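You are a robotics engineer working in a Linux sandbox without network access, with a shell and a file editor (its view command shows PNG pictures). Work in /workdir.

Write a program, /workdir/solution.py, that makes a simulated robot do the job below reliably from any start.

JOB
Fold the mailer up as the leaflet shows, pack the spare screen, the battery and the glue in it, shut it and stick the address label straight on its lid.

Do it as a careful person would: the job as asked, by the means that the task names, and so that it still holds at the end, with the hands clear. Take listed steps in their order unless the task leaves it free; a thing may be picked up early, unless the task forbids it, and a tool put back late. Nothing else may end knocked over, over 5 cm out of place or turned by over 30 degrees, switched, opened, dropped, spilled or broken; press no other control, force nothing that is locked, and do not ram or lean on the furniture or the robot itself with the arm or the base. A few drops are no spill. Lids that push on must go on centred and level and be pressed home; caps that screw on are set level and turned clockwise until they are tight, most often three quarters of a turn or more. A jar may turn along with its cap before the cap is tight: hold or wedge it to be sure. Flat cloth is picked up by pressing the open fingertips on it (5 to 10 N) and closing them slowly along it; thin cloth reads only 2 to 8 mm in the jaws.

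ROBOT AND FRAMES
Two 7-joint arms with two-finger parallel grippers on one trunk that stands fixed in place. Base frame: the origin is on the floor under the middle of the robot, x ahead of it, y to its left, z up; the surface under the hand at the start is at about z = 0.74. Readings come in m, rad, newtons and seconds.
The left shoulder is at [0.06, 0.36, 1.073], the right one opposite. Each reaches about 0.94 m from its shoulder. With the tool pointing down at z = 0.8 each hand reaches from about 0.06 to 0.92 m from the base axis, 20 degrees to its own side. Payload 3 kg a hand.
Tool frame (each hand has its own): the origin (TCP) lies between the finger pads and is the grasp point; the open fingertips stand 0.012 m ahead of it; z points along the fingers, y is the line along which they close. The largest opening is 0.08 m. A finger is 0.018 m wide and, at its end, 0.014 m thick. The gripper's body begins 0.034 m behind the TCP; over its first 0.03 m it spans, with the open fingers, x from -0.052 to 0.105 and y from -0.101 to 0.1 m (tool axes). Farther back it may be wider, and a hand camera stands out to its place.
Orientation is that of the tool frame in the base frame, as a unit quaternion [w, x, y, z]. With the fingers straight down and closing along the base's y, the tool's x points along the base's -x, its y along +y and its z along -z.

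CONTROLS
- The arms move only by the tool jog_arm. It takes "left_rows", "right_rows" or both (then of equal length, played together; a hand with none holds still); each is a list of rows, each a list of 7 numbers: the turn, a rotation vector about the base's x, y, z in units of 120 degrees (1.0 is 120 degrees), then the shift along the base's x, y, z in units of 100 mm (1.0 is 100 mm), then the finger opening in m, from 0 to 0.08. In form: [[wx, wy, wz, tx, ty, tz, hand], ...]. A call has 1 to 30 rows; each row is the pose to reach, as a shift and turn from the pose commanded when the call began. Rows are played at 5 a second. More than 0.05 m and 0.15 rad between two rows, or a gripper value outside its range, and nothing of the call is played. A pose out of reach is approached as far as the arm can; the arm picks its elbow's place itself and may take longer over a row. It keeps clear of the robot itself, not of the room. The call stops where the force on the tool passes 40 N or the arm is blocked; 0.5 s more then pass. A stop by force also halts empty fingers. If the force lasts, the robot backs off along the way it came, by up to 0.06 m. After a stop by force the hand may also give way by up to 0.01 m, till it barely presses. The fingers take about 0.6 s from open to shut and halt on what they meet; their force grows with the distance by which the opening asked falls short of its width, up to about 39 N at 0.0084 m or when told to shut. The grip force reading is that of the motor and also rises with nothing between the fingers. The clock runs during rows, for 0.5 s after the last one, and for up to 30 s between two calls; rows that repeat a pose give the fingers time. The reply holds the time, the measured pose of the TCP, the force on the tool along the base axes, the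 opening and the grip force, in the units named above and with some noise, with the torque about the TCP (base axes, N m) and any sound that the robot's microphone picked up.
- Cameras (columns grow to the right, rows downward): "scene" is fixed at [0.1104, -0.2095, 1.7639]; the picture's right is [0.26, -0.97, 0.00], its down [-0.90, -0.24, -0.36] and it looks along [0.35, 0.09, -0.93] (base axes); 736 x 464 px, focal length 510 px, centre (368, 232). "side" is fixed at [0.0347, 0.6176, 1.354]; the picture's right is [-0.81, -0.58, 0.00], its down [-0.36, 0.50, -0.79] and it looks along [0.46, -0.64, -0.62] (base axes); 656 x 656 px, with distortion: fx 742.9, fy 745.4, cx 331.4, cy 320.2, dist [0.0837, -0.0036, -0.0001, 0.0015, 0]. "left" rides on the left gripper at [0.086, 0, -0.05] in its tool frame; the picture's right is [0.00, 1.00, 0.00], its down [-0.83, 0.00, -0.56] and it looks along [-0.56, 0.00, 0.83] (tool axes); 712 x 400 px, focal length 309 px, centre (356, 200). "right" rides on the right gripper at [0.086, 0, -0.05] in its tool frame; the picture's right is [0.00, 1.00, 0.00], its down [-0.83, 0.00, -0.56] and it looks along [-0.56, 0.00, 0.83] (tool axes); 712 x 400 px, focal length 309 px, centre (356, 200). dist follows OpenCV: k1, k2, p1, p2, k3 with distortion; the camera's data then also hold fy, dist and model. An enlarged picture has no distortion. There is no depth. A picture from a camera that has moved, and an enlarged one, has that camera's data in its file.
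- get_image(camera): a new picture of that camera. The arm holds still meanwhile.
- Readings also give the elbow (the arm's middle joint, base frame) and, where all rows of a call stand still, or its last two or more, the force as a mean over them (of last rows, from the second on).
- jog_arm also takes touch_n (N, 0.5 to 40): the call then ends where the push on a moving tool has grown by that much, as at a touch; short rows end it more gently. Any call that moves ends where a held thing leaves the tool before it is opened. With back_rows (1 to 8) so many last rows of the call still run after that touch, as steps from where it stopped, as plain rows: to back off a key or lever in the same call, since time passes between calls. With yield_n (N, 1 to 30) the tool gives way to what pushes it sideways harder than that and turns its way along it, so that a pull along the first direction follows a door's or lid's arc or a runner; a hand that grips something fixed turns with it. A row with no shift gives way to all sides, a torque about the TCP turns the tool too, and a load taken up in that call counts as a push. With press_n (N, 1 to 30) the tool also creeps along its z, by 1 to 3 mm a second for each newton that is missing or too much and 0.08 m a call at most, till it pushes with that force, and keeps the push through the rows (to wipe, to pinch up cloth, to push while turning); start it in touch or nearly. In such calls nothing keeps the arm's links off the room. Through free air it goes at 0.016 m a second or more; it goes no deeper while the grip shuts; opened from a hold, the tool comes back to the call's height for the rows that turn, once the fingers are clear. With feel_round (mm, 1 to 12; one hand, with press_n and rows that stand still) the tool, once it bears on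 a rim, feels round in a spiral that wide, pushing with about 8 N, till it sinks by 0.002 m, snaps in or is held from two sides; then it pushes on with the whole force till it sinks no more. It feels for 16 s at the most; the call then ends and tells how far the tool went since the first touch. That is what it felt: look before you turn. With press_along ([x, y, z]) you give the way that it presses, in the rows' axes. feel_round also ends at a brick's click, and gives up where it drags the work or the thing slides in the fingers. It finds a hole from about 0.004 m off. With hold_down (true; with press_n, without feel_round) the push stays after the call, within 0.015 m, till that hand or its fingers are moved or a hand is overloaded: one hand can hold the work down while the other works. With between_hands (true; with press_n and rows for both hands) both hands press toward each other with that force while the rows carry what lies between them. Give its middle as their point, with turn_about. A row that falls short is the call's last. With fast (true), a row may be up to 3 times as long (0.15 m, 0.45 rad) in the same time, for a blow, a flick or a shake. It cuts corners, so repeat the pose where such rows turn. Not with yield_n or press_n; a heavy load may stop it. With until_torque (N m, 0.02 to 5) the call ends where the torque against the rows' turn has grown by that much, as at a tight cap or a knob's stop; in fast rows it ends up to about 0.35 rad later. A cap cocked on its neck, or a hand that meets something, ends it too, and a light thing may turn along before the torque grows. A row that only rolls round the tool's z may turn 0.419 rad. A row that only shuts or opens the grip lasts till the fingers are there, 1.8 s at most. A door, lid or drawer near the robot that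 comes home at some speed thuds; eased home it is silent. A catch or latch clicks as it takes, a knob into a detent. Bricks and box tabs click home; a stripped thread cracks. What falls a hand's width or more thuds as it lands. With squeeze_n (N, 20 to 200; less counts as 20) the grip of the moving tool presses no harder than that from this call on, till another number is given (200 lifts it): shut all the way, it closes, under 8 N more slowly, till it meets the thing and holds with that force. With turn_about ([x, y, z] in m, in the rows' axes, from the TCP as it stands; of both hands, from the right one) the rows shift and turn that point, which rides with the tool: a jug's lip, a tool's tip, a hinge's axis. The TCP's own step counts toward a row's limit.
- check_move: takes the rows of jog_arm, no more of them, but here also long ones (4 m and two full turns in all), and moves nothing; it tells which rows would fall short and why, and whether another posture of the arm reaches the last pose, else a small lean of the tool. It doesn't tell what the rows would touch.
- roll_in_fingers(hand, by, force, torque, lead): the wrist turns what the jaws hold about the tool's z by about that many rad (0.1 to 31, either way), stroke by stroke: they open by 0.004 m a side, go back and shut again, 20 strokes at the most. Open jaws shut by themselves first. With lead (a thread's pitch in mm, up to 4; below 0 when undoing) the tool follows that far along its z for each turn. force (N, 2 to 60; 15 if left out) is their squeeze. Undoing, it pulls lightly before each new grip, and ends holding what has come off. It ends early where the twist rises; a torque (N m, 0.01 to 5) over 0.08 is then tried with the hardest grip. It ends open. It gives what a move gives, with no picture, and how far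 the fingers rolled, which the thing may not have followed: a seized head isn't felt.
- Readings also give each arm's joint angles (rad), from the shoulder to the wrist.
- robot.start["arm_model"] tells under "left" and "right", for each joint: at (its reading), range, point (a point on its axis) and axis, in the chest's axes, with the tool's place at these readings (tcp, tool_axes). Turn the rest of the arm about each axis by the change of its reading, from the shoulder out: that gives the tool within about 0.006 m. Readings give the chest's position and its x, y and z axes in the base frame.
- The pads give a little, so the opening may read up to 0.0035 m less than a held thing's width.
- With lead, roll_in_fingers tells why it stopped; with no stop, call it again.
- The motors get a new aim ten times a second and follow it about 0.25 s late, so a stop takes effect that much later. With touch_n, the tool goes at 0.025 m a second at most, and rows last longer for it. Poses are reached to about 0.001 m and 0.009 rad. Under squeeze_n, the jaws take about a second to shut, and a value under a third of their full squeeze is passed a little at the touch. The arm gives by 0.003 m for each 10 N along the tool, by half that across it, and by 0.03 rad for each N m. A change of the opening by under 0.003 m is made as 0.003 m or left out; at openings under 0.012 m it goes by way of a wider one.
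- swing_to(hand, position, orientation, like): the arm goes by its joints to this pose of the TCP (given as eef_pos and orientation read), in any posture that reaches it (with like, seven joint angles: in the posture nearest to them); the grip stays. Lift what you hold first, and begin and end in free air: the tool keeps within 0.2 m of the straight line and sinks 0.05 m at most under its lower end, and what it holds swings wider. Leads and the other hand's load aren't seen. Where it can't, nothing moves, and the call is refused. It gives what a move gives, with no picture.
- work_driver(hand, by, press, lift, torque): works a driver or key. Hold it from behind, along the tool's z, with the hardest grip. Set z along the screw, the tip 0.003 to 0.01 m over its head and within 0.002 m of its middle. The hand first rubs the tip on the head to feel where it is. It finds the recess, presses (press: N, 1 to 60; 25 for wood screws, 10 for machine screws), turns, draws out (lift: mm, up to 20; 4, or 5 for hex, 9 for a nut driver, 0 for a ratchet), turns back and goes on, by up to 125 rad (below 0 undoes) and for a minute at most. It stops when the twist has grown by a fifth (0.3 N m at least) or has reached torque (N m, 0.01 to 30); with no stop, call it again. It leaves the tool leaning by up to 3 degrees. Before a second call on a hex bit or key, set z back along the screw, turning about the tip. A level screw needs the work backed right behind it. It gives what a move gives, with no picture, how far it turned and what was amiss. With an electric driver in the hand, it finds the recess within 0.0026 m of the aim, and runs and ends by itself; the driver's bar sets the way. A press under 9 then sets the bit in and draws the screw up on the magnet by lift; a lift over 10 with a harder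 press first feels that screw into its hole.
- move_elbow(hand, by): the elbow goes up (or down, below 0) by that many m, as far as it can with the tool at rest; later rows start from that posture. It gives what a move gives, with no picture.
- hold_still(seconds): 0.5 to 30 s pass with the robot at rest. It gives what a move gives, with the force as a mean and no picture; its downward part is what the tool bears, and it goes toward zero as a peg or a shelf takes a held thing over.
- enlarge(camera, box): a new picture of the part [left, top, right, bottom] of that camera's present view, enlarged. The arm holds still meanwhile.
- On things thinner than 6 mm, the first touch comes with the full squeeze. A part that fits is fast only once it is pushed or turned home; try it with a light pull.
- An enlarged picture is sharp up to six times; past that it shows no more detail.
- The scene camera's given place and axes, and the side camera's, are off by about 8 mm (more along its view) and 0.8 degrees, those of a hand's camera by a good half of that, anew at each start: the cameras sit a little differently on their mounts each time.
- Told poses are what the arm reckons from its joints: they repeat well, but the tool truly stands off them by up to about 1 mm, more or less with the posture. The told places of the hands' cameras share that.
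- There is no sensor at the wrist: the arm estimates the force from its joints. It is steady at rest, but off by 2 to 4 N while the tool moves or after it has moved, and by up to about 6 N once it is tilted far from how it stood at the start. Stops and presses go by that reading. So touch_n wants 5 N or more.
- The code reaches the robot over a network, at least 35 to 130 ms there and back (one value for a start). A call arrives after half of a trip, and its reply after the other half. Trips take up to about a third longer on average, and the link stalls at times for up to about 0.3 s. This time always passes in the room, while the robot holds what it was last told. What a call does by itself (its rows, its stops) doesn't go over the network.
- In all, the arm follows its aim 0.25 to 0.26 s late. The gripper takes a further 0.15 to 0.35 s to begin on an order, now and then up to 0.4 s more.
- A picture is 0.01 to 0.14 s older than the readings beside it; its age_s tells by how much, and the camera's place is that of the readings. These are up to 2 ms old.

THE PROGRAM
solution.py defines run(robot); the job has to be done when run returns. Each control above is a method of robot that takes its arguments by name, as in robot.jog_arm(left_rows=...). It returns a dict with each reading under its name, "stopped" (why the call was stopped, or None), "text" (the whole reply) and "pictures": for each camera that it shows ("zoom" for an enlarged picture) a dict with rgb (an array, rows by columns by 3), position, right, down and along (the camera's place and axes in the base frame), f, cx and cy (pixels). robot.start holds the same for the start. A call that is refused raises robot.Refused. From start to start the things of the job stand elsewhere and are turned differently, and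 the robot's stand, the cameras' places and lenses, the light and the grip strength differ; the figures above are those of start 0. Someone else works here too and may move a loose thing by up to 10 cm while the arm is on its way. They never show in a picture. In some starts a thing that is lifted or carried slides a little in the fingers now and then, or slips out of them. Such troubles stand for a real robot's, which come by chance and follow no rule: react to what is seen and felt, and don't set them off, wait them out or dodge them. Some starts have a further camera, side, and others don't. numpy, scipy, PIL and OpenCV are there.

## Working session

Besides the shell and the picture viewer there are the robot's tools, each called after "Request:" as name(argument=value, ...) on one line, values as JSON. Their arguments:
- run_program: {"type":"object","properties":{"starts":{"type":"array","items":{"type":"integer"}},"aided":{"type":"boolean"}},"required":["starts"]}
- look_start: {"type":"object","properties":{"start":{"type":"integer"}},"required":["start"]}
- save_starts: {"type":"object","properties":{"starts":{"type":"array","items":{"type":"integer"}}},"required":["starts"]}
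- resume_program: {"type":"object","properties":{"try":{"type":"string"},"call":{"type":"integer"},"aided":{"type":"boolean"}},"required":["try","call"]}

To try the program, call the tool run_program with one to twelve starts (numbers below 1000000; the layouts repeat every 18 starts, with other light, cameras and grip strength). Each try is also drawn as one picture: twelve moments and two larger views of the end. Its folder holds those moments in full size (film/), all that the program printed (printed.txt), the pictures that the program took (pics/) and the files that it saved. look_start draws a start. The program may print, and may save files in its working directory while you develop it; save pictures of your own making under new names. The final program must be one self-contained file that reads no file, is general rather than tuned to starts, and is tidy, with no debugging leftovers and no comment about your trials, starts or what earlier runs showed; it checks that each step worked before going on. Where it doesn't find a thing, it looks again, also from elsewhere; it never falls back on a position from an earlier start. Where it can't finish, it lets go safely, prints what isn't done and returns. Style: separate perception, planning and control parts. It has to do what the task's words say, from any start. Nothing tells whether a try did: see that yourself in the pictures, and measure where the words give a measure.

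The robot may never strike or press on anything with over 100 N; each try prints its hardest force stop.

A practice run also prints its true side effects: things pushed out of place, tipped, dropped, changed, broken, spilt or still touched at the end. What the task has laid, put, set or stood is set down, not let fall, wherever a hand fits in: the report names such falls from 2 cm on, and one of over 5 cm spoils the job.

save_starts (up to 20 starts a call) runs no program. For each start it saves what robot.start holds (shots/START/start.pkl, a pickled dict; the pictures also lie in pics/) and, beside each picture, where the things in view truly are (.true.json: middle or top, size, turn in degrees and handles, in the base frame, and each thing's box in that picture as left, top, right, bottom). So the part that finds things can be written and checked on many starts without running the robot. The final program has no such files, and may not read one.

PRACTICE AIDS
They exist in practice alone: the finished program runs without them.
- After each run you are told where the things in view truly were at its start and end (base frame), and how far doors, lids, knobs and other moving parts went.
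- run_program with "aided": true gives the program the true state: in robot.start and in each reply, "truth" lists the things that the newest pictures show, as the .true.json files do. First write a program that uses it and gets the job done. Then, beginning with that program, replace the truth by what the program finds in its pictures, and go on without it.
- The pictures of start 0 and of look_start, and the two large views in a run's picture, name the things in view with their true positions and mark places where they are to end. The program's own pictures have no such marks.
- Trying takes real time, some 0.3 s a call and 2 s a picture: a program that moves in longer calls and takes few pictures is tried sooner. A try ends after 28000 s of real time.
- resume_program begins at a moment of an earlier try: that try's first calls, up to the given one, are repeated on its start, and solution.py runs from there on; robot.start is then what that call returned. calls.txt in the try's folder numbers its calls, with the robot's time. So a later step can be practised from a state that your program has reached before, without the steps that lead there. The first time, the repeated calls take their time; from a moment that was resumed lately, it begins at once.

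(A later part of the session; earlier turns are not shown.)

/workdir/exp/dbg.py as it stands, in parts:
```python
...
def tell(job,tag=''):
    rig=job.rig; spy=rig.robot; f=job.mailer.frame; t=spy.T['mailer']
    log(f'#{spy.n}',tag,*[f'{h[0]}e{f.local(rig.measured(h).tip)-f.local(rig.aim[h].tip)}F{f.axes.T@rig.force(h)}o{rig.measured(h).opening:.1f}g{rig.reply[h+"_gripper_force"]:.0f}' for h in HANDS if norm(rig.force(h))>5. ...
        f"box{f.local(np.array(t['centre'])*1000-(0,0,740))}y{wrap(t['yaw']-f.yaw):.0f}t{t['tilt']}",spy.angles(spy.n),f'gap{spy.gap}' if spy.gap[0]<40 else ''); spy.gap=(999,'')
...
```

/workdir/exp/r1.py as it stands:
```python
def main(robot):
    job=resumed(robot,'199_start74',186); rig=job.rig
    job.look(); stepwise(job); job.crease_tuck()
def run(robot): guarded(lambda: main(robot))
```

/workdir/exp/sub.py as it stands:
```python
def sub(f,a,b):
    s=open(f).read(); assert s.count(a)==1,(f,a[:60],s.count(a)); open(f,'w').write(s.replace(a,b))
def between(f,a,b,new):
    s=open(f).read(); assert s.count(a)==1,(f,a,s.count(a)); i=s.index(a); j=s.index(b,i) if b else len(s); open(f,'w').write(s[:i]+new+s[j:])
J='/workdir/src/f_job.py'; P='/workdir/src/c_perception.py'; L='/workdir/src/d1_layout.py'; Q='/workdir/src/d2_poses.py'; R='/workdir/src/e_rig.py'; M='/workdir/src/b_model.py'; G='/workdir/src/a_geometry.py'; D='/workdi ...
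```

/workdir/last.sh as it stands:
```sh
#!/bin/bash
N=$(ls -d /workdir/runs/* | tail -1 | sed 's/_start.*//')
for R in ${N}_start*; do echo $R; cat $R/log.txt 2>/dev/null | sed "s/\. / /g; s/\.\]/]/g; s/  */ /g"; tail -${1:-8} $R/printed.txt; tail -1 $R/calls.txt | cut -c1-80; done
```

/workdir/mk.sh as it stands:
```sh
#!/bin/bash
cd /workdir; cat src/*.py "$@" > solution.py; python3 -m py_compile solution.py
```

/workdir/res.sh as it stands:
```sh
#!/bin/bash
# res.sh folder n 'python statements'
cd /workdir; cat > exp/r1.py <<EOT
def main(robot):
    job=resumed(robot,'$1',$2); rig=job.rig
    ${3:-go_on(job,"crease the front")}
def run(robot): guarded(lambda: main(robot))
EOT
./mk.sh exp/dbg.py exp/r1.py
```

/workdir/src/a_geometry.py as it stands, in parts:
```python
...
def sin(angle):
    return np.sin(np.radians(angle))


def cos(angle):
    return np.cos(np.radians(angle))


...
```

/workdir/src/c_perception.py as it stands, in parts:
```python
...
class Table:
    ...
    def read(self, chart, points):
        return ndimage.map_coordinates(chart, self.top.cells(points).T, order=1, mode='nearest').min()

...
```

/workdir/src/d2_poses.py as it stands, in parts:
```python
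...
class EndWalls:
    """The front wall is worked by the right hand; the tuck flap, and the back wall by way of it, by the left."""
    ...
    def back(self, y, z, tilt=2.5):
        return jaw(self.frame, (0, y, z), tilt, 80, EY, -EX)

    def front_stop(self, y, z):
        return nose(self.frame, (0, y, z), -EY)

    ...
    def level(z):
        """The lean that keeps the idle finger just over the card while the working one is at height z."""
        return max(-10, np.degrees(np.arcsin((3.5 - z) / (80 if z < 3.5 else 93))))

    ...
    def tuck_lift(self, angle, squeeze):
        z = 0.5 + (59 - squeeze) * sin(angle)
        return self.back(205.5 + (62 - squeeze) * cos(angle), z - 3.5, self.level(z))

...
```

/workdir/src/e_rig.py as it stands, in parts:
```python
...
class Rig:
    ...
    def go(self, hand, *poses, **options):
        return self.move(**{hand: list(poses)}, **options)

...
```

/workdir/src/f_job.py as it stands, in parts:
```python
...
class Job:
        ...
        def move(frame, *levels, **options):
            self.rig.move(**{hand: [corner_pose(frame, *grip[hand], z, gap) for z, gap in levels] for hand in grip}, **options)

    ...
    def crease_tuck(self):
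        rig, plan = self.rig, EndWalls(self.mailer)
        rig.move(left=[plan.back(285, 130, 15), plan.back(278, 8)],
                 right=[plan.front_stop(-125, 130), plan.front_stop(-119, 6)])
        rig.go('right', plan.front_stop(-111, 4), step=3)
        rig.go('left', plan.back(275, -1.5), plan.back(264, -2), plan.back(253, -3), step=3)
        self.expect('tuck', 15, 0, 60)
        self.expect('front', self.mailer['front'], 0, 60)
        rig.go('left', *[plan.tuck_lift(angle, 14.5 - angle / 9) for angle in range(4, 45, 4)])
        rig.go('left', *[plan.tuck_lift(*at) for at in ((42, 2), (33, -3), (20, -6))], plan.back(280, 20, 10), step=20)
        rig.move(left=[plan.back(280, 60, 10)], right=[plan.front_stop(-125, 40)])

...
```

```bash
cd /workdir; ./last.sh | cut -c1-220
```

```text
/workdir/runs/201_start74
#197 look 640,-30,2 s0.97 err 3,-0,-0 |F2
#197 crease_tuck
#198 l[ 0 246 140] r[ -0 -134 130] F~-20 box[-3 1 2]y0t0 F=15 
#199 l[ -0 238 10] r[ 0 -128 6] F~-20 box[-3 1 2]y0t0 F=15 
#200 r[ -0 -119 4] F~-20 box[-3 3 2]y0t0 F=15 
#201 l[ -0 235 0] F~-20 le[0 1 3]F[-3 3 8]o79.9g0 box[-3 3 2]y0t0 F=15 
#202 l[ -0 224 -0] F~-20 le[1 4 3]F[-4 9 8]o79.9g0 box[-3 2 2]y0t0 F=15 
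#203 l[ 0 213 -1] F~-19 le[ 2 10 4]F[-4 20 12]o80.0g0 re[ 1 -5 1]F[ -1 -11 4]o59.8g0 box[-1 -4 2]y0t0 F=16 
#204 l[ -0 213 0] F~-20 le[3 9 3]F[-1 19 10]o79.9g0 re[ 1 -6 1]F[ -1 -12 4]o59.8g0 box[-1 -5 2]y0t0 T=2 F=16 
#205 l[ 0 213 2] F~-20 le[2 8 3]F[-1 16 8]o79.9g1 re[ 1 -6 1]F[ -1 -13 4]o59.8g0 box[-1 -5 2]y0t0 T=5 F=16 
#206 l[ 0 213 4] F~-20 le[2 8 3]F[-0 18 7]o79.9g0 re[ 1 -6 1]F[ -2 -13 4]o59.8g0 box[-1 -5 2]y0t0 T=8 F=16 
#207 l[ -0 213 6] F~-20 le[2 8 2]F[-2 19 10]o79.9g0 re[ 1 -6 1]F[ -1 -13 4]o59.8g0 box[-1 -5 2]y0t0 T=11 F=16 
#208 l[ -0 213 7] F~-20 le[2 8 3]F[ 0 17 7]o79.7g0 re[ 1 -6 1]F[ -1 -13 4]o59.8g0 box[-1 -5 2]y0t0 T=14 F=16 
#209 l[ 0 212 9] F~-20 B~-34 le[1 2 3]F[1 6 6]o79.0g0 re[ 1 -4 1]F[-0 -9 3]o59.8g0 box[-1 -3 2]y0t0 F=16 
#210 l[ 0 211 12] F~-20 B~-34 box[-2 1 2]y0t0 F=16 
#211 l[ 0 209 16] F~-20 B~-34 box[-2 3 2]y0t0 F=15 
#212 l[ 0 208 19] F~-20 B~-34 box[-2 3 2]y0t0 F=15 
#213 l[ -0 206 22] F~-20 B~-34 box[-2 3 2]y0t0 F=15 
#214 l[ -0 204 24] F~-20 B~-34 box[-2 3 2]y0t0 F=15 
#215 l[ 0 211 28] F~-20 B~-34 box[-2 3 2]y0t0 F=15 
#216 l[ -0 221 24] F~-20 box[-2 3 2]y0t0 F=15 
#217 l[ -0 230 12] F~-19 box[-3 3 2]y0t0 F=15 
#218 l[ 0 241 27] F~-19 box[-3 3 2]y0t0 F=15 
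#219 l[ 0 241 67] r[ -0 -134 40] F~-19 box[-3 3 2]y0t0 F=15 
219 338.0 s jog_arm
```

```bash
cd /workdir; cat > exp/t_tuck.py <<'E'
def try_tuck(job,sq,slope,press,top=45,low=(0.5,0)):
    rig, plan = job.rig, EndWalls(job.mailer)
    def tl(angle, squeeze):
        z = 0.5 + (59 - squeeze) * sin(angle)
        return plan.back(205.5 + (62 - squeeze) * cos(angle), z - press, plan.level(z))
    rig.move(left=[plan.back(285, 130, 15), plan.back(278, 8)], right=[plan.front_stop(-125, 130), plan.front_stop(-119, 6)])
    rig.go('right', plan.front_stop(-111, 4), step=3)
    rig.go('left', plan.back(274, low[0]), plan.back(264, low[1]), plan.back(267.5-sq, 0.5-press), step=3)
    tell(job,f'sq{sq} press{press}')
    for a0 in range(4,top,12):
        rig.go('left', *[tl(angle, sq - angle / slope) for angle in range(a0, min(a0+12,top), 4)]); tell(job,f'a{a0+8}')
    rig.go('left', *[tl(*at) for at in ((top-3, 2), (top*0.73, -3), (top*0.44, -6))], plan.back(280, 20, 10), step=20)
    rig.move(left=[plan.back(280, 60, 10)], right=[plan.front_stop(-125, 40)]); tell(job,'end')
E
python3 - <<'E'
exec(open('/workdir/exp/sub.py').read())
sub(J,"plan.back(275, -1.5), plan.back(264, -2), plan.back(253, -3), step=3)","plan.back(274, 0.5), plan.back(264, 0), plan.back(253, -3), step=3)")
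E
sed -i 's#./mk.sh exp/dbg.py exp/r1.py#./mk.sh exp/dbg.py $4 exp/r1.py#' res.sh
./res.sh 199_start74 186 "job.look(); try_tuck(job,14.5,9,2)" exp/t_tuck.py
```

```text
(no output)
```

Request:
resume_program(try="199_start74", call=186, aided=true)

```text
start 74: the program ran to its end; ended at 332 s after 20 calls; force stops 0; side effects: none; picture: runs/202_start74/film.png
truly, at the start (base frame, m): mailer middle [0.545, -0.087, 0.741], turned -106.0 degrees; spare screen middle [0.489, 0.268, 0.748], turned -91.0 degrees; mailer inside top [0.549, -0.088, 0.743], turned -106.0 degrees; battery middle [0.759, 0.155, 0.748], turned 168.0 degrees; glue middle [0.662, 0.393, 0.749], turned 37.0 degrees; address label middle [0.553, -0.402, 0.815], turned -57.0 degrees; mailer right back ear middle [0.593, -0.211, 0.741], turned to 0.0 degrees (shut 90.0, open 0.0); mailer back wall middle [0.624, -0.109, 0.741], turned to -0.0 degrees (shut 90.0, open 0.0); mailer right lid wing middle [0.672, -0.228, 0.741], turned to 0.0 degrees (shut 90.0, open 0.0); mailer right outer wall middle [0.512, -0.203, 0.741], turned to -0.0 degrees (shut 90.0, open 0.0); mailer lid middle [0.7, -0.131, 0.741], turned to -0.0 degrees (shut 90.0, open 0.0); mailer right wall top middle [0.502, -0.238, 0.741], turned to -0.0 degrees (shut 90.0, open 0.0); mailer right inner wall middle [0.493, -0.271, 0.741], turned to -0.0 degrees (shut 90.0, open 0.0); label feeder middle [0.587, -0.379, 0.777], turned -57.0 degrees; mailer right front ear middle [0.439, -0.167, 0.741], turned to -0.0 degrees (shut 90.0, open 0.0); mailer left back ear middle [0.651, -0.006, 0.741], turned to 0.0 degrees (shut 90.0, open 0.0)
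truly, at the end (base frame, m): mailer middle [0.637, -0.027, 0.742], turned 2.0 degrees; spare screen middle [0.5, 0.52, 0.748], turned -90.0 degrees; mailer inside top [0.637, -0.023, 0.743], turned 2.0 degrees; battery middle [0.74, 0.56, 0.748], turned 179.0 degrees; glue middle [0.66, 0.441, 0.749], turned 179.0 degrees; address label middle [0.553, -0.402, 0.815], turned -57.0 degrees; mailer front wall middle [0.64, -0.107, 0.75], turned to 15.6 degrees (shut 90.0, open 0.0); mailer tuck flap middle [0.629, 0.21, 0.747], turned to 11.4 degrees (shut 90.0, open 0.0); mailer lid middle [0.632, 0.134, 0.742], turned to -0.1 degrees (shut 90.0, open 0.0); mailer right front ear middle [0.746, -0.102, 0.75], turned to 0.1 degrees (shut 90.0, open 0.0); mailer left front ear middle [0.533, -0.109, 0.75], turned to 0.0 degrees (shut 90.0, open 0.0); mailer right lid wing middle [0.732, 0.137, 0.742], turned to 0.1 degrees (shut 90.0, open 0.0); mailer left lid wing middle [0.531, 0.13, 0.742], turned to 0.1 degrees (shut 90.0, open 0.0); mailer back wall middle [0.634, 0.055, 0.742], turned to -0.1 degrees (shut 90.0, open 0.0); mailer right outer wall middle [0.758, -0.023, 0.742], turned to -0.0 degrees (shut 90.0, open 0.0); mailer left outer wall middle [0.516, -0.031, 0.742], turned to -0.0 degrees (shut 90.0, open 0.0)
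truly, parts that move: mailer right back ear turns from 90 (shut) to 0 (open) degrees: 0 at the start, 0 to 0 on the way, 0 at the end; mailer back wall turns from 90 (shut) to 0 (open) degrees: -0 at the start, -0.1 to -0 on the way, -0.1 at the end; mailer right lid wing turns from 90 (shut) to 0 (open) degrees: 0 at the start, 0 to 0.1 on the way, 0.1 at the end; mailer right outer wall turns from 90 (shut) to 0 (open) degrees: -0 at the start, -0 to -0 on the way, -0 at the end; mailer lid turns from 90 (shut) to 0 (open) degrees: -0 at the start, -0.1 to -0 on the way, -0.1 at the end; mailer right wall top turns from 90 (shut) to 0 (open) degrees: -0 at the start, -0 to 0.2 on the way, 0.2 at the end; mailer right inner wall turns from 90 (shut) to 0 (open) degrees: -0 at the start, -0 to -0 on the way, -0 at the end; mailer right front ear turns from 90 (shut) to 0 (open) degrees: -0 at the start, -0 to 0.1 on the way, 0.1 at the end
```

```bash
cd /workdir; ./last.sh | cut -c1-220; ./res.sh 199_start74 186 "job.look(); try_tuck(job,18,9,3.5)" exp/t_tuck.py
```

```text
/workdir/runs/202_start74
#197 look 640,-31,2 s0.97 err 3,-1,-0 |F2
#200 sq14.5 press2 le[2 9 2]F[-4 20 9]o80.0g0 re[ 2 -5 1]F[ -1 -11 4]o59.8g0 box[-2 -4 2]y0t0 F=16 
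#201 a12 le[2 8 2]F[ 1 15 4]o79.9g0 re[ 2 -7 1]F[ -2 -13 5]o59.8g0 box[-1 -5 2]y0t0 T=9 F=16 
#202 a24 le[2 7 1]F[-1 16 6]o79.9g0 re[ 2 -7 1]F[ -1 -13 4]o59.8g0 box[-1 -5 2]y0t0 T=18 F=16 
#203 a36 le[ 1 8 -1]F[-2 17 4]o80.0g0 re[ 2 -7 1]F[ -1 -14 5]o59.8g0 box[-2 -5 2]y0t0 T=26 F=16 
#204 a48 le[1 8 1]F[-3 17 7]o80.0g0 re[ 2 -7 1]F[ -1 -14 5]o59.8g0 box[-2 -5 2]y0t0 T=34 F=16 
#206 end box[-3 4 2]y0t0 T=11 F=16 
206 331.9 s jog_arm
```

Request:
resume_program(try="199_start74", call=186, aided=true)

```text
start 74: the program ran to its end; ended at 331 s after 20 calls; force stops 0; side effects: none; picture: runs/203_start74/film.png
truly, at the start (base frame, m): mailer middle [0.545, -0.087, 0.741], turned -106.0 degrees; spare screen middle [0.489, 0.268, 0.748], turned -91.0 degrees; mailer inside top [0.549, -0.088, 0.743], turned -106.0 degrees; battery middle [0.759, 0.155, 0.748], turned 168.0 degrees; glue middle [0.662, 0.393, 0.749], turned 37.0 degrees; address label middle [0.553, -0.402, 0.815], turned -57.0 degrees; mailer right back ear middle [0.593, -0.211, 0.741], turned to 0.0 degrees (shut 90.0, open 0.0); mailer back wall middle [0.624, -0.109, 0.741], turned to -0.0 degrees (shut 90.0, open 0.0); mailer right lid wing middle [0.672, -0.228, 0.741], turned to 0.0 degrees (shut 90.0, open 0.0); mailer right outer wall middle [0.512, -0.203, 0.741], turned to -0.0 degrees (shut 90.0, open 0.0); mailer lid middle [0.7, -0.131, 0.741], turned to -0.0 degrees (shut 90.0, open 0.0); mailer right wall top middle [0.502, -0.238, 0.741], turned to -0.0 degrees (shut 90.0, open 0.0); mailer right inner wall middle [0.493, -0.271, 0.741], turned to -0.0 degrees (shut 90.0, open 0.0); label feeder middle [0.587, -0.379, 0.777], turned -57.0 degrees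; mailer right front ear middle [0.439, -0.167, 0.741], turned to -0.0 degrees (shut 90.0, open 0.0); mailer left back ear middle [0.651, -0.006, 0.741], turned to 0.0 degrees (shut 90.0, open 0.0)
truly, at the end (base frame, m): mailer middle [0.637, -0.028, 0.741], turned 2.0 degrees; spare screen middle [0.5, 0.52, 0.748], turned -90.0 degrees; mailer inside top [0.637, -0.024, 0.743], turned 2.0 degrees; battery middle [0.74, 0.56, 0.748], turned 179.0 degrees; glue middle [0.66, 0.441, 0.749], turned 179.0 degrees; address label middle [0.553, -0.402, 0.815], turned -57.0 degrees; mailer front wall middle [0.64, -0.108, 0.75], turned to 15.7 degrees (shut 90.0, open 0.0); mailer tuck flap middle [0.63, 0.209, 0.748], turned to 12.3 degrees (shut 90.0, open 0.0); mailer lid middle [0.632, 0.133, 0.742], turned to 0.0 degrees (shut 90.0, open 0.0); mailer right front ear middle [0.746, -0.103, 0.75], turned to 0.1 degrees (shut 90.0, open 0.0); mailer left front ear middle [0.534, -0.11, 0.75], turned to 0.0 degrees (shut 90.0, open 0.0); mailer right lid wing middle [0.733, 0.136, 0.742], turned to 0.1 degrees (shut 90.0, open 0.0); mailer left lid wing middle [0.531, 0.13, 0.742], turned to 0.1 degrees (shut 90.0, open 0.0); mailer back wall middle [0.635, 0.054, 0.741], turned to -0.0 degrees (shut 90.0, open 0.0); mailer right outer wall middle [0.758, -0.024, 0.742], turned to 0.0 degrees (shut 90.0, open 0.0); mailer left outer wall middle [0.516, -0.032, 0.741], turned to 0.0 degrees (shut 90.0, open 0.0)
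truly, parts that move: mailer right back ear turns from 90 (shut) to 0 (open) degrees: 0 at the start, 0 to 0 on the way, 0 at the end; mailer back wall turns from 90 (shut) to 0 (open) degrees: -0 at the start, -0.1 to -0 on the way, -0 at the end; mailer right lid wing turns from 90 (shut) to 0 (open) degrees: 0 at the start, 0 to 0.1 on the way, 0.1 at the end; mailer right outer wall turns from 90 (shut) to 0 (open) degrees: -0 at the start, -0 to -0 on the way, 0 at the end; mailer lid turns from 90 (shut) to 0 (open) degrees: -0 at the start, -0 to -0 on the way, 0 at the end; mailer right wall top turns from 90 (shut) to 0 (open) degrees: -0 at the start, -0 to 0.2 on the way, 0.2 at the end; mailer right inner wall turns from 90 (shut) to 0 (open) degrees: -0 at the start, -0 to -0 on the way, -0 at the end; mailer right front ear turns from 90 (shut) to 0 (open) degrees: -0 at the start, -0 to 0.1 on the way, 0.1 at the end
```

```bash
cd /workdir; ./last.sh | cut -c1-220
```

```text
/workdir/runs/203_start74
#197 look 640,-30,2 s0.97 err 3,-0,-0 |F3
#200 sq18 press3.5 le[ 2 12 4]F[-2 22 11]o80.0g0 re[ 1 -6 1]F[ -1 -13 5]o59.8g0 box[-1 -5 2]y0t0 F=16 
#201 a12 le[2 9 3]F[-0 21 9]o79.9g0 re[ 1 -8 2]F[ -1 -15 5]o59.8g0 box[-1 -6 1]y0t0 T=8 F=17 
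#202 a24 le[ 2 10 2]F[-1 21 11]o79.7g0 re[ 1 -8 2]F[ -2 -15 6]o59.8g0 box[-1 -6 1]y0t0 T=16 F=17 
#203 a36 le[ 1 10 -0]F[-2 19 4]o80.0g0 re[ 1 -9 2]F[ -2 -17 6]o59.8g0 box[-1 -7 2]y0t0 T=22 F=17 
#204 a48 le[ 1 11 1]F[-3 22 8]o80.0g0 re[ 1 -9 2]F[ -1 -17 6]o59.8g0 box[-1 -7 2]y0t0 T=30 F=17 
#206 end box[-3 3 1]y0t0 T=12 F=16 
206 331.0 s jog_arm
```

```bash
cd /workdir; grep -H -B1 "crease_tuck" runs/19[79]_start*/log.txt runs/18[3-9]_start*/log.txt runs/17*_start*/log.txt | grep look | grep -E "look (449|586,-116|486|641|540,12)" | cut -c1-140
python3 - <<'E'
exec(open('/workdir/exp/sub.py').read())
sub(J,"plan.back(253, -3), step=3)","plan.back(251, -2), step=3)")
sub(J,"plan.tuck_lift(angle, 14.5 - angle / 9) for angle in range(4, 45, 4)","plan.tuck_lift(angle, 16.5 - angle / 9) for angle in range(4, 49, 4)")
sub(J,"plan.tuck_lift(*at) for at in ((42, 2), (33, -3), (20, -6))","plan.tuck_lift(*at) for at in ((45, 2), (33, -3), (20, -6))")
sub(Q,"z - 3.5, self.level(z))","z - 2.5, self.level(z))")
E
./res.sh 199_start74 186 "job.look(); traced(job); job.crease_tuck(); job.look()"
```

```text
runs/197_start63/log.txt-#180 look 540,125,-1 s0.96 err 1,-0,-1 F=17(16) |F20
runs/199_start80/log.txt-#125 look 449,-28,-2 s0.97 err 2,0,0 F=18(17) |F23
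runs/199_start81/log.txt-#177 look 540,126,-0 s0.96 err 1,-0,-0 F=18(17) |F24
runs/183_start63/log.txt-#174 look 540,124,-1 s0.97 err 0,-1,0 F=19(17) |F21
runs/183_start64/log.txt-#207 look 486,17,1 s0.96 err -1,-2,0 F=16(16) |F23
runs/175_start42/log.txt-#233 look 586,-116,-1 s0.97 err 1,0,-0 F=24(23) |F16
runs/175_start42/log.txt-#249 look 586,-116,-2 s0.97 err -0,-0,-1 F=24(23) T=2(0) |F21
runs/179_start56/log.txt-#184 look 641,-32,3 s0.97 err 1,-2,0 F=15(15) |F21
```

Request:
resume_program(try="199_start74", call=186, aided=true)

```text
start 74: the program ran to its end; ended at 345 s after 27 calls; force stops 0; side effects: none; picture: runs/204_start74/film.png
truly, at the start (base frame, m): mailer middle [0.545, -0.087, 0.741], turned -106.0 degrees; spare screen middle [0.489, 0.268, 0.748], turned -91.0 degrees; mailer inside top [0.549, -0.088, 0.743], turned -106.0 degrees; battery middle [0.759, 0.155, 0.748], turned 168.0 degrees; glue middle [0.662, 0.393, 0.749], turned 37.0 degrees; address label middle [0.553, -0.402, 0.815], turned -57.0 degrees; mailer right back ear middle [0.593, -0.211, 0.741], turned to 0.0 degrees (shut 90.0, open 0.0); mailer back wall middle [0.624, -0.109, 0.741], turned to -0.0 degrees (shut 90.0, open 0.0); mailer right lid wing middle [0.672, -0.228, 0.741], turned to 0.0 degrees (shut 90.0, open 0.0); mailer right outer wall middle [0.512, -0.203, 0.741], turned to -0.0 degrees (shut 90.0, open 0.0); mailer lid middle [0.7, -0.131, 0.741], turned to -0.0 degrees (shut 90.0, open 0.0); mailer right wall top middle [0.502, -0.238, 0.741], turned to -0.0 degrees (shut 90.0, open 0.0); mailer right inner wall middle [0.493, -0.271, 0.741], turned to -0.0 degrees (shut 90.0, open 0.0); label feeder middle [0.587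, -0.379, 0.777], turned -57.0 degrees; mailer right front ear middle [0.439, -0.167, 0.741], turned to -0.0 degrees (shut 90.0, open 0.0); mailer left back ear middle [0.651, -0.006, 0.741], turned to 0.0 degrees (shut 90.0, open 0.0)
truly, at the end (base frame, m): mailer middle [0.637, -0.027, 0.742], turned 2.0 degrees; spare screen middle [0.5, 0.52, 0.748], turned -90.0 degrees; mailer inside top [0.637, -0.023, 0.743], turned 2.0 degrees; battery middle [0.74, 0.56, 0.748], turned 179.0 degrees; glue middle [0.66, 0.441, 0.749], turned 179.0 degrees; address label middle [0.553, -0.402, 0.815], turned -57.0 degrees; label feeder middle [0.587, -0.379, 0.777], turned -57.0 degrees; mailer left lid wing middle [0.531, 0.13, 0.742], turned to 0.1 degrees (shut 90.0, open 0.0); mailer left front ear middle [0.533, -0.11, 0.75], turned to 0.0 degrees (shut 90.0, open 0.0); mailer tuck flap middle [0.63, 0.209, 0.749], turned to 14.3 degrees (shut 90.0, open 0.0); mailer lid middle [0.632, 0.134, 0.742], turned to 0.3 degrees (shut 90.0, open 0.0); mailer left back ear middle [0.528, 0.049, 0.742], turned to 0.1 degrees (shut 90.0, open 0.0); mailer left inner wall middle [0.445, -0.033, 0.742], turned to -0.0 degrees (shut 90.0, open 0.0); mailer front wall middle [0.639, -0.107, 0.75], turned to 15.8 degrees (shut 90.0, open 0.0); mailer left wall top middle [0.48, -0.032, 0.742], turned to 0.1 degrees (shut 90.0, open 0.0); mailer left outer wall middle [0.516, -0.031, 0.742], turned to -0.0 degrees (shut 90.0, open 0.0)
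truly, parts that move: mailer right back ear turns from 90 (shut) to 0 (open) degrees: 0 at the start, 0 to 0 on the way, 0 at the end; mailer back wall turns from 90 (shut) to 0 (open) degrees: -0 at the start, -0 to -0 on the way, -0 at the end; mailer right lid wing turns from 90 (shut) to 0 (open) degrees: 0 at the start, 0 to 0.1 on the way, 0.1 at the end; mailer right outer wall turns from 90 (shut) to 0 (open) degrees: -0 at the start, -0 to -0 on the way, 0 at the end; mailer lid turns from 90 (shut) to 0 (open) degrees: -0 at the start, -0 to 0.3 on the way, 0.3 at the end; mailer right wall top turns from 90 (shut) to 0 (open) degrees: -0 at the start, -0 to 0.2 on the way, 0.2 at the end; mailer right inner wall turns from 90 (shut) to 0 (open) degrees: -0 at the start, -0 to -0 on the way, -0 at the end; mailer right front ear turns from 90 (shut) to 0 (open) degrees: -0 at the start, -0 to 0.1 on the way, 0.1 at the end
```

```bash
cd /workdir; ./last.sh | cut -c1-220
```

```text
/workdir/runs/204_start74
#197 look 640,-31,2 s0.97 err 3,-1,-0 |F3
#197 crease_tuck
#198 l[ 0 238 10] r[ 0 -128 6] box[-3 1 2]y0t0 F=15 
#199 r[ -0 -119 4] box[-3 3 1]y0t0 F=15 
#200 l[ 0 211 -0] le[ 2 10 3]F[-1 21 9]o80.0g1 re[ 1 -6 1]F[ -1 -12 4]o59.8g0 box[-2 -5 2]y0t0 F=16 
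#201 l[ 0 200 27] le[1 9 2]F[-3 18 10]o80.0g0 re[ 1 -8 2]F[ -1 -14 5]o59.8g0 box[-1 -6 2]y0t0 T=36 F=17 
#202 l[ -0 241 27] box[-3 4 2]y0t0 T=14 F=16 
#203 l[ -0 241 67] r[ 0 -133 40] box[-3 4 2]y0t0 T=14 F=16 
#204 l[ -0 241 280] r[ 0 -133 280] box[-3 4 2]y0t0 T=14 F=16 
#207 l[-76 198 300] r[-154 -145 300] box[-3 4 2]y0t0 T=14 F=16 
#210 l[144 204 300] r[ 66 -152 300] box[-3 4 2]y0t0 T=14 F=16 
#213 l[179 305 330] r[-197 -235 330] box[-2 2 2]y0t0 T=14 F=16 
#213 look 639,-28,2 s0.97 err 2,-1,-0 F=17(16) T=15(14) |F23
213 345.2 s jog_arm
```

```bash
cd /workdir; grep -A8 -m1 "shut_lid" runs/199_start80/log.txt | cut -c1-200; grep -B3 -m1 "shut_lid" runs/199_start80/log.txt | cut -c1-200; echo; grep -B3 -A32 -m1 "lock_sides" runs/199_start75/log.txt | cut -c1-200; cat runs/199_start80/printed.txt runs/199_start75/printed.txt
```

```text
#527 shut_lid
  #532 STOP stopped in row 7 (left hand): the force on the tool passed its limit at 41 N (the readings are from after the stop); the commanded
#532 withdraw
#544 look 435,19,-87 s0.77 err 2,1,0 LID=6(7) T=68(68) Rbe=96(89) |F10
#544 shut_lid
  #549 STOP stopped in row 8 (left hand): the held thing left the tool; the commanded pose is now the measured one
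#568 look 436,21,-87 s0.94 err 2,1,0 LID=86(92) T=91(88) Rbe=96(89) |F22
#568 stick_label
#568 peel_label
#496 look 439,17,-87 s0.77 err 3,0,1 Rbe=96(89) |F2 in 0.18,0.57,0.08
#496 pack glue
#527 look 439,17,-87 s0.77 err 3,0,1 Rbe=96(89) |F3 in 0.13,0.13,0.74
#527 shut_lid

#331 look 479,21,-90 s0.93 err 0,-1,0 B=87(87) LID=4(4) Rbe=96(88) |F22
#331 crease_linings
#351 look 479,21,-90 s0.93 err 0,-0,0 Low=-1(0) Liw=28(28) Row=0(0) Riw=26(28) Rbe=97(88) |F15
#351 lock_sides
#351 raise_sides
#354 press_lining_home right
  #371 heard: click
rim 88/92
#381 press_lining_home left
rim 43/73
#450 look 486,-2,-89 s0.89 err 0,1,-0 F=90(90) B=89 LID=4(3) Low=52(52) Ltop=56(43) Liw=62(73) Row=89(90) Rtop=90(87) Riw=90(92) Rfe=96(89) Rbe=97(89) |F30
#450 carry_by_tuck
#466 look 470,20,-90 s0.89 err 0,-0,0 Ltop=56(43) Liw=62(73) Rfe=96(89) Rbe=97(89) |F4
#466 lock_sides
#467 raise_sides
#470 press_lining_home left
  #481 heard: click
rim 89/90
#501 look 470,19,-90 s0.90 err 0,-0,0 F=90 B=89 LID=4(3) Low=90(90) Ltop=90(89) Liw=90(90) Rfe=96(89) Rbe=97(89) |F29
#501 fold_tuck
#521 look 471,20,-90 s0.94 err 1,0,0 LID=-67(-64) T=60(61) Rfe=96(89) Rbe=97(89) |F21
#521 fold_wing left
#539 look 472,20,-90 s0.94 err 1,-1,-0 LID=-67(-64) Lwing=92(88) Rfe=96(89) Rbe=97(89) |F18 in 0.00,0.00,0.00
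#539 fold_wing right
#557 look 473,19,-90 s0.93 err 1,-1,0 LID=-66(-64) Rfe=96(89) Rbe=97(89) Rwing=93(88) |F23 in 0.00,0.00,0.00
#557 pack spare screen
#588 look 474,19,-90 s0.76 err 2,-1,1 Rfe=96(89) Rbe=97(89) |F3 in 0.67,0.00,0.06
#588 pack battery
  #604 STOP stopped in row 7 (left hand): the held thing left the tool; the commanded pose is now the measured one
#604 withdraw
#616 look 474,19,-91 s0.76 err 2,-1,0 Rfe=96(89) Rwing=93(88) |F3 in 0.66,0.00,0.06
#616 pack battery
located #621 battery moved 34 err [ 0. -1.  0.]
#647 look 473,19,-90 s0.76 err 2,-1,-0 Rfe=96(89) |F3 in 0.16,0.59,0.09
#647 pack glue
#678 look 473,19,-90 s0.77 err 2,-1,-0 Rfe=96(89) Rbe=97(89) |F3 in 0.12,0.13,0.77
Drawing back, as a move was cut short: stopped in row 7 (left hand): the force on the tool passed its limit at 41 N
The mailer is folded, packed, shut and labelled.
Drawing back, as a move was cut short: stopped in row 7 (left hand): the held thing left the tool
The mailer is folded, packed, shut and labelled.
```

```bash
cd /workdir; ./res.sh 199_start80 527 "job.look(); qtraced(job,'left'); traced(job); job.attempt(job.shut_lid)"; grep -n "def reach_margin" -B22 -A18 src/d1_layout.py
```

```text
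6-
7-SHOULDERS = {'left': vec(60, 360, 333), 'right': vec(60, -360, 333)}
8-OUTWARD = {'left': EY, 'right': -EY}
9-HAND_OUTLINE = np.array([(x, y * side, 0) for side in (1, -1)
10-                         for x, y in ((18, 103), (-18, 103), (28, 60), (-28, 60), (65, 22), (105, 22), (-55, 22))])
11-
12-
13-def area(*rectangles):
14-    return {str(bounds): Part(rectangle(*bounds), 0) for bounds in rectangles}
15-
16-
17-# The front and back walls are raised with the blank lying crosswise, so that each hand has one end of it on its
18-# own side; the rest is done with the front wall toward the robot. These areas hold the blank and the hands.
19-CROSSWISE_AREA = area((-230, 230, -55, 55), (-135, 135, -240, 270), (-100, 105, 270, 400))
20-SQUARE_AREA = area((-360, 360, -45, 30), (-290, 290, -110, 110), (-220, 220, 0, 190), (-130, 130, 0, 250))
21-
22-
23-def wrist(hand, pose):
24-    """The wrist as seen from the shoulder."""
25-    return pose.tip - 219 * pose.axes[:, 2] - SHOULDERS[hand]
26-
27-
28:def reach_margin(hand, pose):
29-    """How far the wrist is from being too near the shoulder or too far from it."""
30-    span = norm(wrist(hand, pose))
31-    return min(span - 315, 775 - span)
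32-
33-
34-def kept_from_shoulder(hand, pose, span):
35-    """The pose, moved outward on the level if that is needed to keep the wrist so far from the shoulder."""
36-    x, y, z = wrist(hand, pose)
37-    lack = np.sqrt(max(0, span ** 2 - z ** 2)) - np.hypot(x, y)
38-    return pose.moved(max(0, lack) * unit((x, y, 0)))
39-
40-
41-def hand_room(table, pose):
42-    return table.room(pose.tip + HAND_OUTLINE @ pose.axes.T)
43-
44-
45-def work_places(table):
46-    """The two places of the mailer, as the areas that the work takes up there."""
```

Request:
resume_program(try="199_start80", call=527, aided=true)

```text
start 80: the program ran to its end; ended at 1169 s after 24 calls; force stops 0; side effects: none; picture: runs/205_start80/film.png
truly, at the start (base frame, m): mailer middle [0.467, -0.15, 0.741], turned -29.0 degrees; spare screen middle [0.279, 0.196, 0.748], turned 94.0 degrees; mailer inside top [0.469, -0.147, 0.743], turned -29.0 degrees; battery middle [0.417, 0.206, 0.748], turned 31.0 degrees; glue middle [0.527, 0.197, 0.749], turned -110.0 degrees; address label middle [0.402, -0.449, 0.815], turned -104.0 degrees; mailer front wall middle [0.428, -0.222, 0.741], turned to 0.0 degrees (shut 90.0, open 0.0); mailer right front ear middle [0.522, -0.271, 0.741], turned to -0.0 degrees (shut 90.0, open 0.0); label feeder middle [0.442, -0.459, 0.777], turned -104.0 degrees; mailer right outer wall middle [0.573, -0.208, 0.741], turned to -0.0 degrees (shut 90.0, open 0.0); mailer right wall top middle [0.604, -0.225, 0.741], turned to -0.0 degrees (shut 90.0, open 0.0); mailer left front ear middle [0.335, -0.17, 0.741], turned to -0.0 degrees (shut 90.0, open 0.0); mailer right inner wall middle [0.635, -0.242, 0.741], turned to -0.0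 degrees (shut 90.0, open 0.0); mailer right back ear middle [0.598, -0.131, 0.741], turned to 0.0 degrees (shut 90.0, open 0.0); mailer tuck flap middle [0.58, 0.058, 0.741], turned to -0.0 degrees (shut 90.0, open 0.0); mailer back wall middle [0.506, -0.079, 0.741], turned to -0.0 degrees (shut 90.0, open 0.0)
truly, at the end (base frame, m): mailer middle [0.436, 0.019, 0.741], turned -87.0 degrees; spare screen middle [0.437, 0.022, 0.751], turned 92.0 degrees; mailer inside top [0.44, 0.019, 0.743], turned -87.0 degrees; battery middle [0.439, 0.02, 0.767], turned 93.0 degrees; glue middle [0.439, 0.018, 0.784], turned -87.0 degrees; address label middle [0.402, -0.449, 0.815], turned -104.0 degrees; mailer lid middle [0.436, 0.019, 0.804], turned to 91.5 degrees (shut 90.0, open 0.0); mailer right wall top middle [0.44, -0.066, 0.806], turned to 92.3 degrees (shut 90.0, open 0.0); mailer tuck flap middle [0.39, 0.017, 0.773], turned to 88.1 degrees (shut 90.0, open 0.0); mailer front wall middle [0.387, 0.017, 0.774], turned to 89.3 degrees (shut 90.0, open 0.0); mailer left wall top middle [0.432, 0.104, 0.807], turned to 89.6 degrees (shut 90.0, open 0.0); mailer right outer wall middle [0.44, -0.069, 0.774], turned to 89.6 degrees (shut 90.0, open 0.0); mailer right lid wing middle [0.442, -0.058, 0.781], turned to 89.1 degrees (shut 90.0, open 0.0); mailer right inner wall middle [0.44, -0.062, 0.775], turned to 87.1 degrees (shut 90.0, open 0.0); mailer right back ear middle [0.467, -0.064, 0.772], turned to 89.4 degrees (shut 90.0, open 0.0); mailer right front ear middle [0.412, -0.067, 0.773], turned to 89.4 degrees (shut 90.0, open 0.0)
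truly, parts that move: mailer front wall turns from 90 (shut) to 0 (open) degrees: 0 at the start, 0 to 151.4 on the way, 89.3 at the end; mailer right front ear turns from 90 (shut) to 0 (open) degrees: -0 at the start, -49.3 to 152.1 on the way, 89.4 at the end; mailer right outer wall turns from 90 (shut) to 0 (open) degrees: -0 at the start, -0.1 to 90.5 on the way, 89.6 at the end; mailer right wall top turns from 90 (shut) to 0 (open) degrees: -0 at the start, -1 to 92.5 on the way, 92.3 at the end; mailer left front ear turns from 90 (shut) to 0 (open) degrees: -0 at the start, -56.7 to 146.1 on the way, 89.4 at the end; mailer right inner wall turns from 90 (shut) to 0 (open) degrees: -0 at the start, -0 to 140.4 on the way, 87.1 at the end; mailer right back ear turns from 90 (shut) to 0 (open) degrees: 0 at the start, -38.1 to 152.2 on the way, 89.4 at the end; mailer tuck flap turns from 90 (shut) to 0 (open) degrees: -0 at the start, -0.1 to 119.7 on the way, 88.1 at the end
```

```bash
cd /workdir; ./last.sh | cut -c1-260
```

```text
/workdir/runs/205_start80
#538 look 439,17,-87 s0.77 err 3,0,1 Rbe=96(89) |F2 in 0.13,0.13,0.74
#538 shut_lid
#539
#539 r[97 0 75] box[ 0 -3 1]y-1t0 Rwing=85 Rtop=90 T=60 LID=-63 Rfe=89 Row=90 Riw=89 Rbe=89 B=90 F=90 
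#540
#540 r[86 -0 64] re[1 2 4]F[ 3 -3 11]o59.8g0 box[-1 -2 1]y0t0 Rwing=85 Rtop=90 T=60 LID=-63 Rfe=90 Row=90 Riw=89 Rbe=90 B=90 F=90 
#541 l[ 5 197 148]q[ 45 54 8 176 -5 84 -98]
#541 l[ 5 197 148] re[1 2 4]F[ 3 -4 12]o59.8g0 box[-1 -2 1]y0t0 Rwing=85 Rtop=90 T=60 LID=-63 Rfe=90 Row=90 Riw=89 Rbe=90 B=90 F=90 
#543 l[ 5 -12 84]q[ 58 28 15 240 -11 46 -70]
#543 l[ 5 -12 84] le[1 1 4]F[ 1 -2 9]o49.7g2 re[1 2 4]F[ 3 -2 9]o59.5g0 box[-1 -2 1]y0t0 Lwing=91 Rwing=89 Rtop=92 T=120 LID=58 Rfe=90 Row=90 Riw=87 Rbe=90 F=90 
#544 l[ 5 -20 67]q[ 62 30 12 243 -17 39 -63]
#544 l[ 5 -20 67] le[ 2 2 11]F[-5 -3 25]o52.8g14 re[1 2 4]F[ 2 -1 8]o59.5g0 box[-1 -2 1]y0t0 Lwing=91 Rwing=89 Rtop=92 T=111 LID=73 Rfe=90 Row=90 Riw=87 Rbe=90 F=90 
#546 l[ 5 -22 125]q[ 57 18 19 243 -6 55 -72]
#546 l[ 5 -22 125] re[0 2 4]F[ 2 -2 9]o59.5g0 box[-2 -3 1]y0t0 Lwing=91 Rwing=89 Rtop=92 T=105 LID=68 Rfe=90 Row=90 Riw=87 Rbe=90 F=90 
#547 l[ 5 -26 125]q[ 57 17 19 244 -6 55 -71]
#547 l[ 5 -26 125] re[0 2 4]F[ 2 -2 8]o59.5g0 box[-2 -3 1]y0t0 Lwing=91 Rwing=89 Rtop=92 T=105 LID=68 Rfe=90 Row=90 Riw=87 Rbe=90 F=90 
#548 l[ 5 -26 70]q[ 62 31 13 243 -10 41 -68]
#548 l[ 5 -26 70] re[0 2 4]F[ 1 -2 8]o59.5g0 box[-2 -3 1]y0t0 Rwing=89 Rtop=92 T=92 LID=87 Rfe=90 Row=90 Riw=87 Rbe=90 B=91 F=90 
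#549 l[ 5 -26 62]q[ 63 32 13 242 -11 40 -68]
#549 l[ 5 -26 62] le[1 0 3]F[-2 0 6]o0.0g22 re[0 2 4]F[ 2 -2 8]o59.5g0 box[-2 -3 1]y0t0 Rwing=89 Rtop=92 T=88 LID=92 Rfe=90 Row=90 Riw=87 Rbe=90 B=91 F=90 
#551 l[ 5 -26 120]q[ 60 18 16 244 -6 53 -71]
#551 l[ 5 -26 120] r[137 -0 120] box[-2 -3 1]y0t0 Rwing=89 Ltop=90 Rtop=92 T=88 LID=92 Rfe=89 Row=90 Riw=87 Rbe=89 F=89 
551 1168.6 s jog_arm
```

```bash
cd /workdir; ./res.sh 199_start80 527 "rig.robot.n=531; frame=job.mailer.frame; start=job.mailer['lid']; log(start,job.mailer['tuck']); lids, tucks = (-63, -45, -20, 0, 25, 45, 53, 60), (61, 80, 90, 95, 105, 115, 118, 115); W=[lid_swing(frame, lid, np.interp(lid, lids, tucks)) for lid in np.linspace(start, 60, 36)[1:]]; i=min(range(35),key=lambda i:norm(W[i].tip-rig.aim['left'].tip)); log(i); tell(job); stepwise(job); rig.go('left',*W[i:],step=12); [rig.picture(c) for c in ('right','scene')]"
```

```text
(no output)
```

Request:
resume_program(try="199_start80", call=531, aided=true)

```text
start 80: the program ran to its end; ended at 1123 s after 11 calls; force stops 0; side effects: order mailer lid is still touched; order mailer flap is still touched; order mailer right side is still touched; picture: runs/206_start80/film.png
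truly, at the start (base frame, m): mailer middle [0.467, -0.15, 0.741], turned -29.0 degrees; spare screen middle [0.279, 0.196, 0.748], turned 94.0 degrees; mailer inside top [0.469, -0.147, 0.743], turned -29.0 degrees; battery middle [0.417, 0.206, 0.748], turned 31.0 degrees; glue middle [0.527, 0.197, 0.749], turned -110.0 degrees; address label middle [0.402, -0.449, 0.815], turned -104.0 degrees; mailer front wall middle [0.428, -0.222, 0.741], turned to 0.0 degrees (shut 90.0, open 0.0); mailer right front ear middle [0.522, -0.271, 0.741], turned to -0.0 degrees (shut 90.0, open 0.0); label feeder middle [0.442, -0.459, 0.777], turned -104.0 degrees; mailer right outer wall middle [0.573, -0.208, 0.741], turned to -0.0 degrees (shut 90.0, open 0.0); mailer right wall top middle [0.604, -0.225, 0.741], turned to -0.0 degrees (shut 90.0, open 0.0); mailer left front ear middle [0.335, -0.17, 0.741], turned to -0.0 degrees (shut 90.0, open 0.0); mailer right inner wall middle [0.635, -0.242, 0.741], turned to -0.0 degrees (shut 90.0, open 0.0); mailer right back ear middle [0.598, -0.131, 0.741], turned to 0.0 degrees (shut 90.0, open 0.0); mailer tuck flap middle [0.58, 0.058, 0.741], turned to -0.0 degrees (shut 90.0, open 0.0); mailer back wall middle [0.506, -0.079, 0.741], turned to -0.0 degrees (shut 90.0, open 0.0)
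truly, at the end (base frame, m): mailer middle [0.436, 0.018, 0.741], turned -87.0 degrees; spare screen middle [0.437, 0.021, 0.751], turned 92.0 degrees; battery middle [0.438, 0.019, 0.767], turned 93.0 degrees; glue middle [0.439, 0.017, 0.784], turned -87.0 degrees; address label middle [0.402, -0.449, 0.815], turned -104.0 degrees; mailer right wall top middle [0.44, -0.066, 0.806], turned to 92.7 degrees (shut 90.0, open 0.0); mailer lid middle [0.444, 0.019, 0.832], turned to 57.3 degrees (shut 90.0, open 0.0); mailer right lid wing middle [0.436, -0.059, 0.811], turned to 89.0 degrees (shut 90.0, open 0.0); mailer tuck flap middle [0.404, 0.017, 0.828], turned to 121.7 degrees (shut 90.0, open 0.0); mailer right outer wall middle [0.44, -0.07, 0.774], turned to 90.4 degrees (shut 90.0, open 0.0); mailer right inner wall middle [0.44, -0.063, 0.774], turned to 86.7 degrees (shut 90.0, open 0.0); mailer right back ear middle [0.467, -0.065, 0.772], turned to 90.0 degrees (shut 90.0, open 0.0); mailer front wall middle [0.387, 0.016, 0.774], turned to 89.7 degrees (shut 90.0, open 0.0); mailer left lid wing middle [0.428, 0.095, 0.811], turned to 90.7 degrees (shut 90.0, open 0.0); mailer back wall middle [0.484, 0.021, 0.774], turned to 90.7 degrees (shut 90.0, open 0.0); mailer left wall top middle [0.431, 0.103, 0.806], turned to 91.2 degrees (shut 90.0, open 0.0)
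truly, parts that move: mailer front wall turns from 90 (shut) to 0 (open) degrees: 0 at the start, 0 to 89.7 on the way, 89.7 at the end; mailer right front ear turns from 90 (shut) to 0 (open) degrees: -0 at the start, -0 to -0 on the way, -0 at the end; mailer right outer wall turns from 90 (shut) to 0 (open) degrees: -0 at the start, -0 to 90.4 on the way, 90.4 at the end; mailer right wall top turns from 90 (shut) to 0 (open) degrees: -0 at the start, -0 to 94.3 on the way, 92.7 at the end; mailer left front ear turns from 90 (shut) to 0 (open) degrees: -0 at the start, -0 to -0 on the way, -0 at the end; mailer right inner wall turns from 90 (shut) to 0 (open) degrees: -0 at the start, -0 to 89.1 on the way, 86.7 at the end; mailer right back ear turns from 90 (shut) to 0 (open) degrees: 0 at the start, 0 to 90 on the way, 90 at the end; mailer tuck flap turns from 90 (shut) to 0 (open) degrees: -0 at the start, -0 to 122 on the way, 121.7 at the end
```

```bash
cd /workdir; ./last.sh | cut -c1-260
```

```text
/workdir/runs/206_start80
-64.7686831789768 60.072469353727904
27
#531 re[0 0 0]F[ 3 -3 8]o59.8g0 box[-1 -3 1]y0t0 
#532 l[ 5 1 120] B~90 re[-0 0 0]F[ 2 -3 8]o59.8g0 box[-1 -3 1]y0t0 T=114 Rtop=91 Rwing=86 LID=24 Row=90 Riw=88 Rbe=90 Lwing=91 Ltop=91 B=90 
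#533 l[ 5 -1 115] B~90 re[-0 0 -0]F[ 3 -3 8]o59.8g0 box[-1 -3 1]y0t0 T=116 Rtop=91 Rwing=86 LID=24 Row=90 Riw=88 Rbe=90 Lwing=91 Ltop=91 B=90 
#534 l[ 5 -3 110] B~91 le[-1 2 2]F[-0 2 5]o50.2g2 re[-0 -0 -0]F[ 2 -2 7]o59.8g1 box[-1 -3 1]y0t0 T=119 Rtop=94 Rwing=86 LID=26 Row=90 Riw=86 Rbe=90 Lwing=91 Ltop=91 B=90 
#535 l[ 5 -5 105] B~91 le[-0 3 5]F[-1 5 11]o50.4g4 re[-0 -0 -0]F[ 3 -2 7]o59.8g0 box[-1 -3 1]y0t0 T=120 Rtop=94 Rwing=86 LID=26 Row=90 Riw=86 Rbe=90 Lwing=91 Ltop=91 B=91 
#536 l[ 5 -6 100] B~91 re[-0 -0 -0]F[ 3 -2 7]o59.8g0 box[-1 -3 1]y0t0 T=120 Rtop=94 Rwing=89 LID=38 Row=90 Riw=86 Rbe=90 Lwing=91 Ltop=91 F=90 
#537 l[ 5 -8 94] B~91 le[0 1 2]F[ 3 -0 5]o50.4g2 re[-0 -0 -0]F[ 2 -2 7]o59.8g0 box[-1 -3 1]y0t0 T=122 Rtop=94 Rwing=89 LID=43 Row=90 Riw=86 Rbe=90 Lwing=91 B=91 F=90 
#538 l[ 5 -10 89] B~91 le[0 1 3]F[ 1 -2 8]o50.2g2 re[-0 -0 -0]F[ 3 -2 7]o59.8g0 box[-1 -3 1]y0t0 T=122 Rtop=94 Rwing=89 LID=49 Row=90 Riw=86 Rbe=90 Lwing=91 B=91 F=90 
#539 l[ 5 -12 84] B~91 le[0 0 3]F[ 0 -3 11]o50.2g3 re[-0 -0 -0]F[ 3 -2 6]o59.8g0 box[-1 -3 1]y0t0 T=122 Rtop=93 Rwing=89 LID=57 Row=90 Riw=87 Rbe=90 Lwing=91 B=91 F=90 
542 1122.6 s get_image
```

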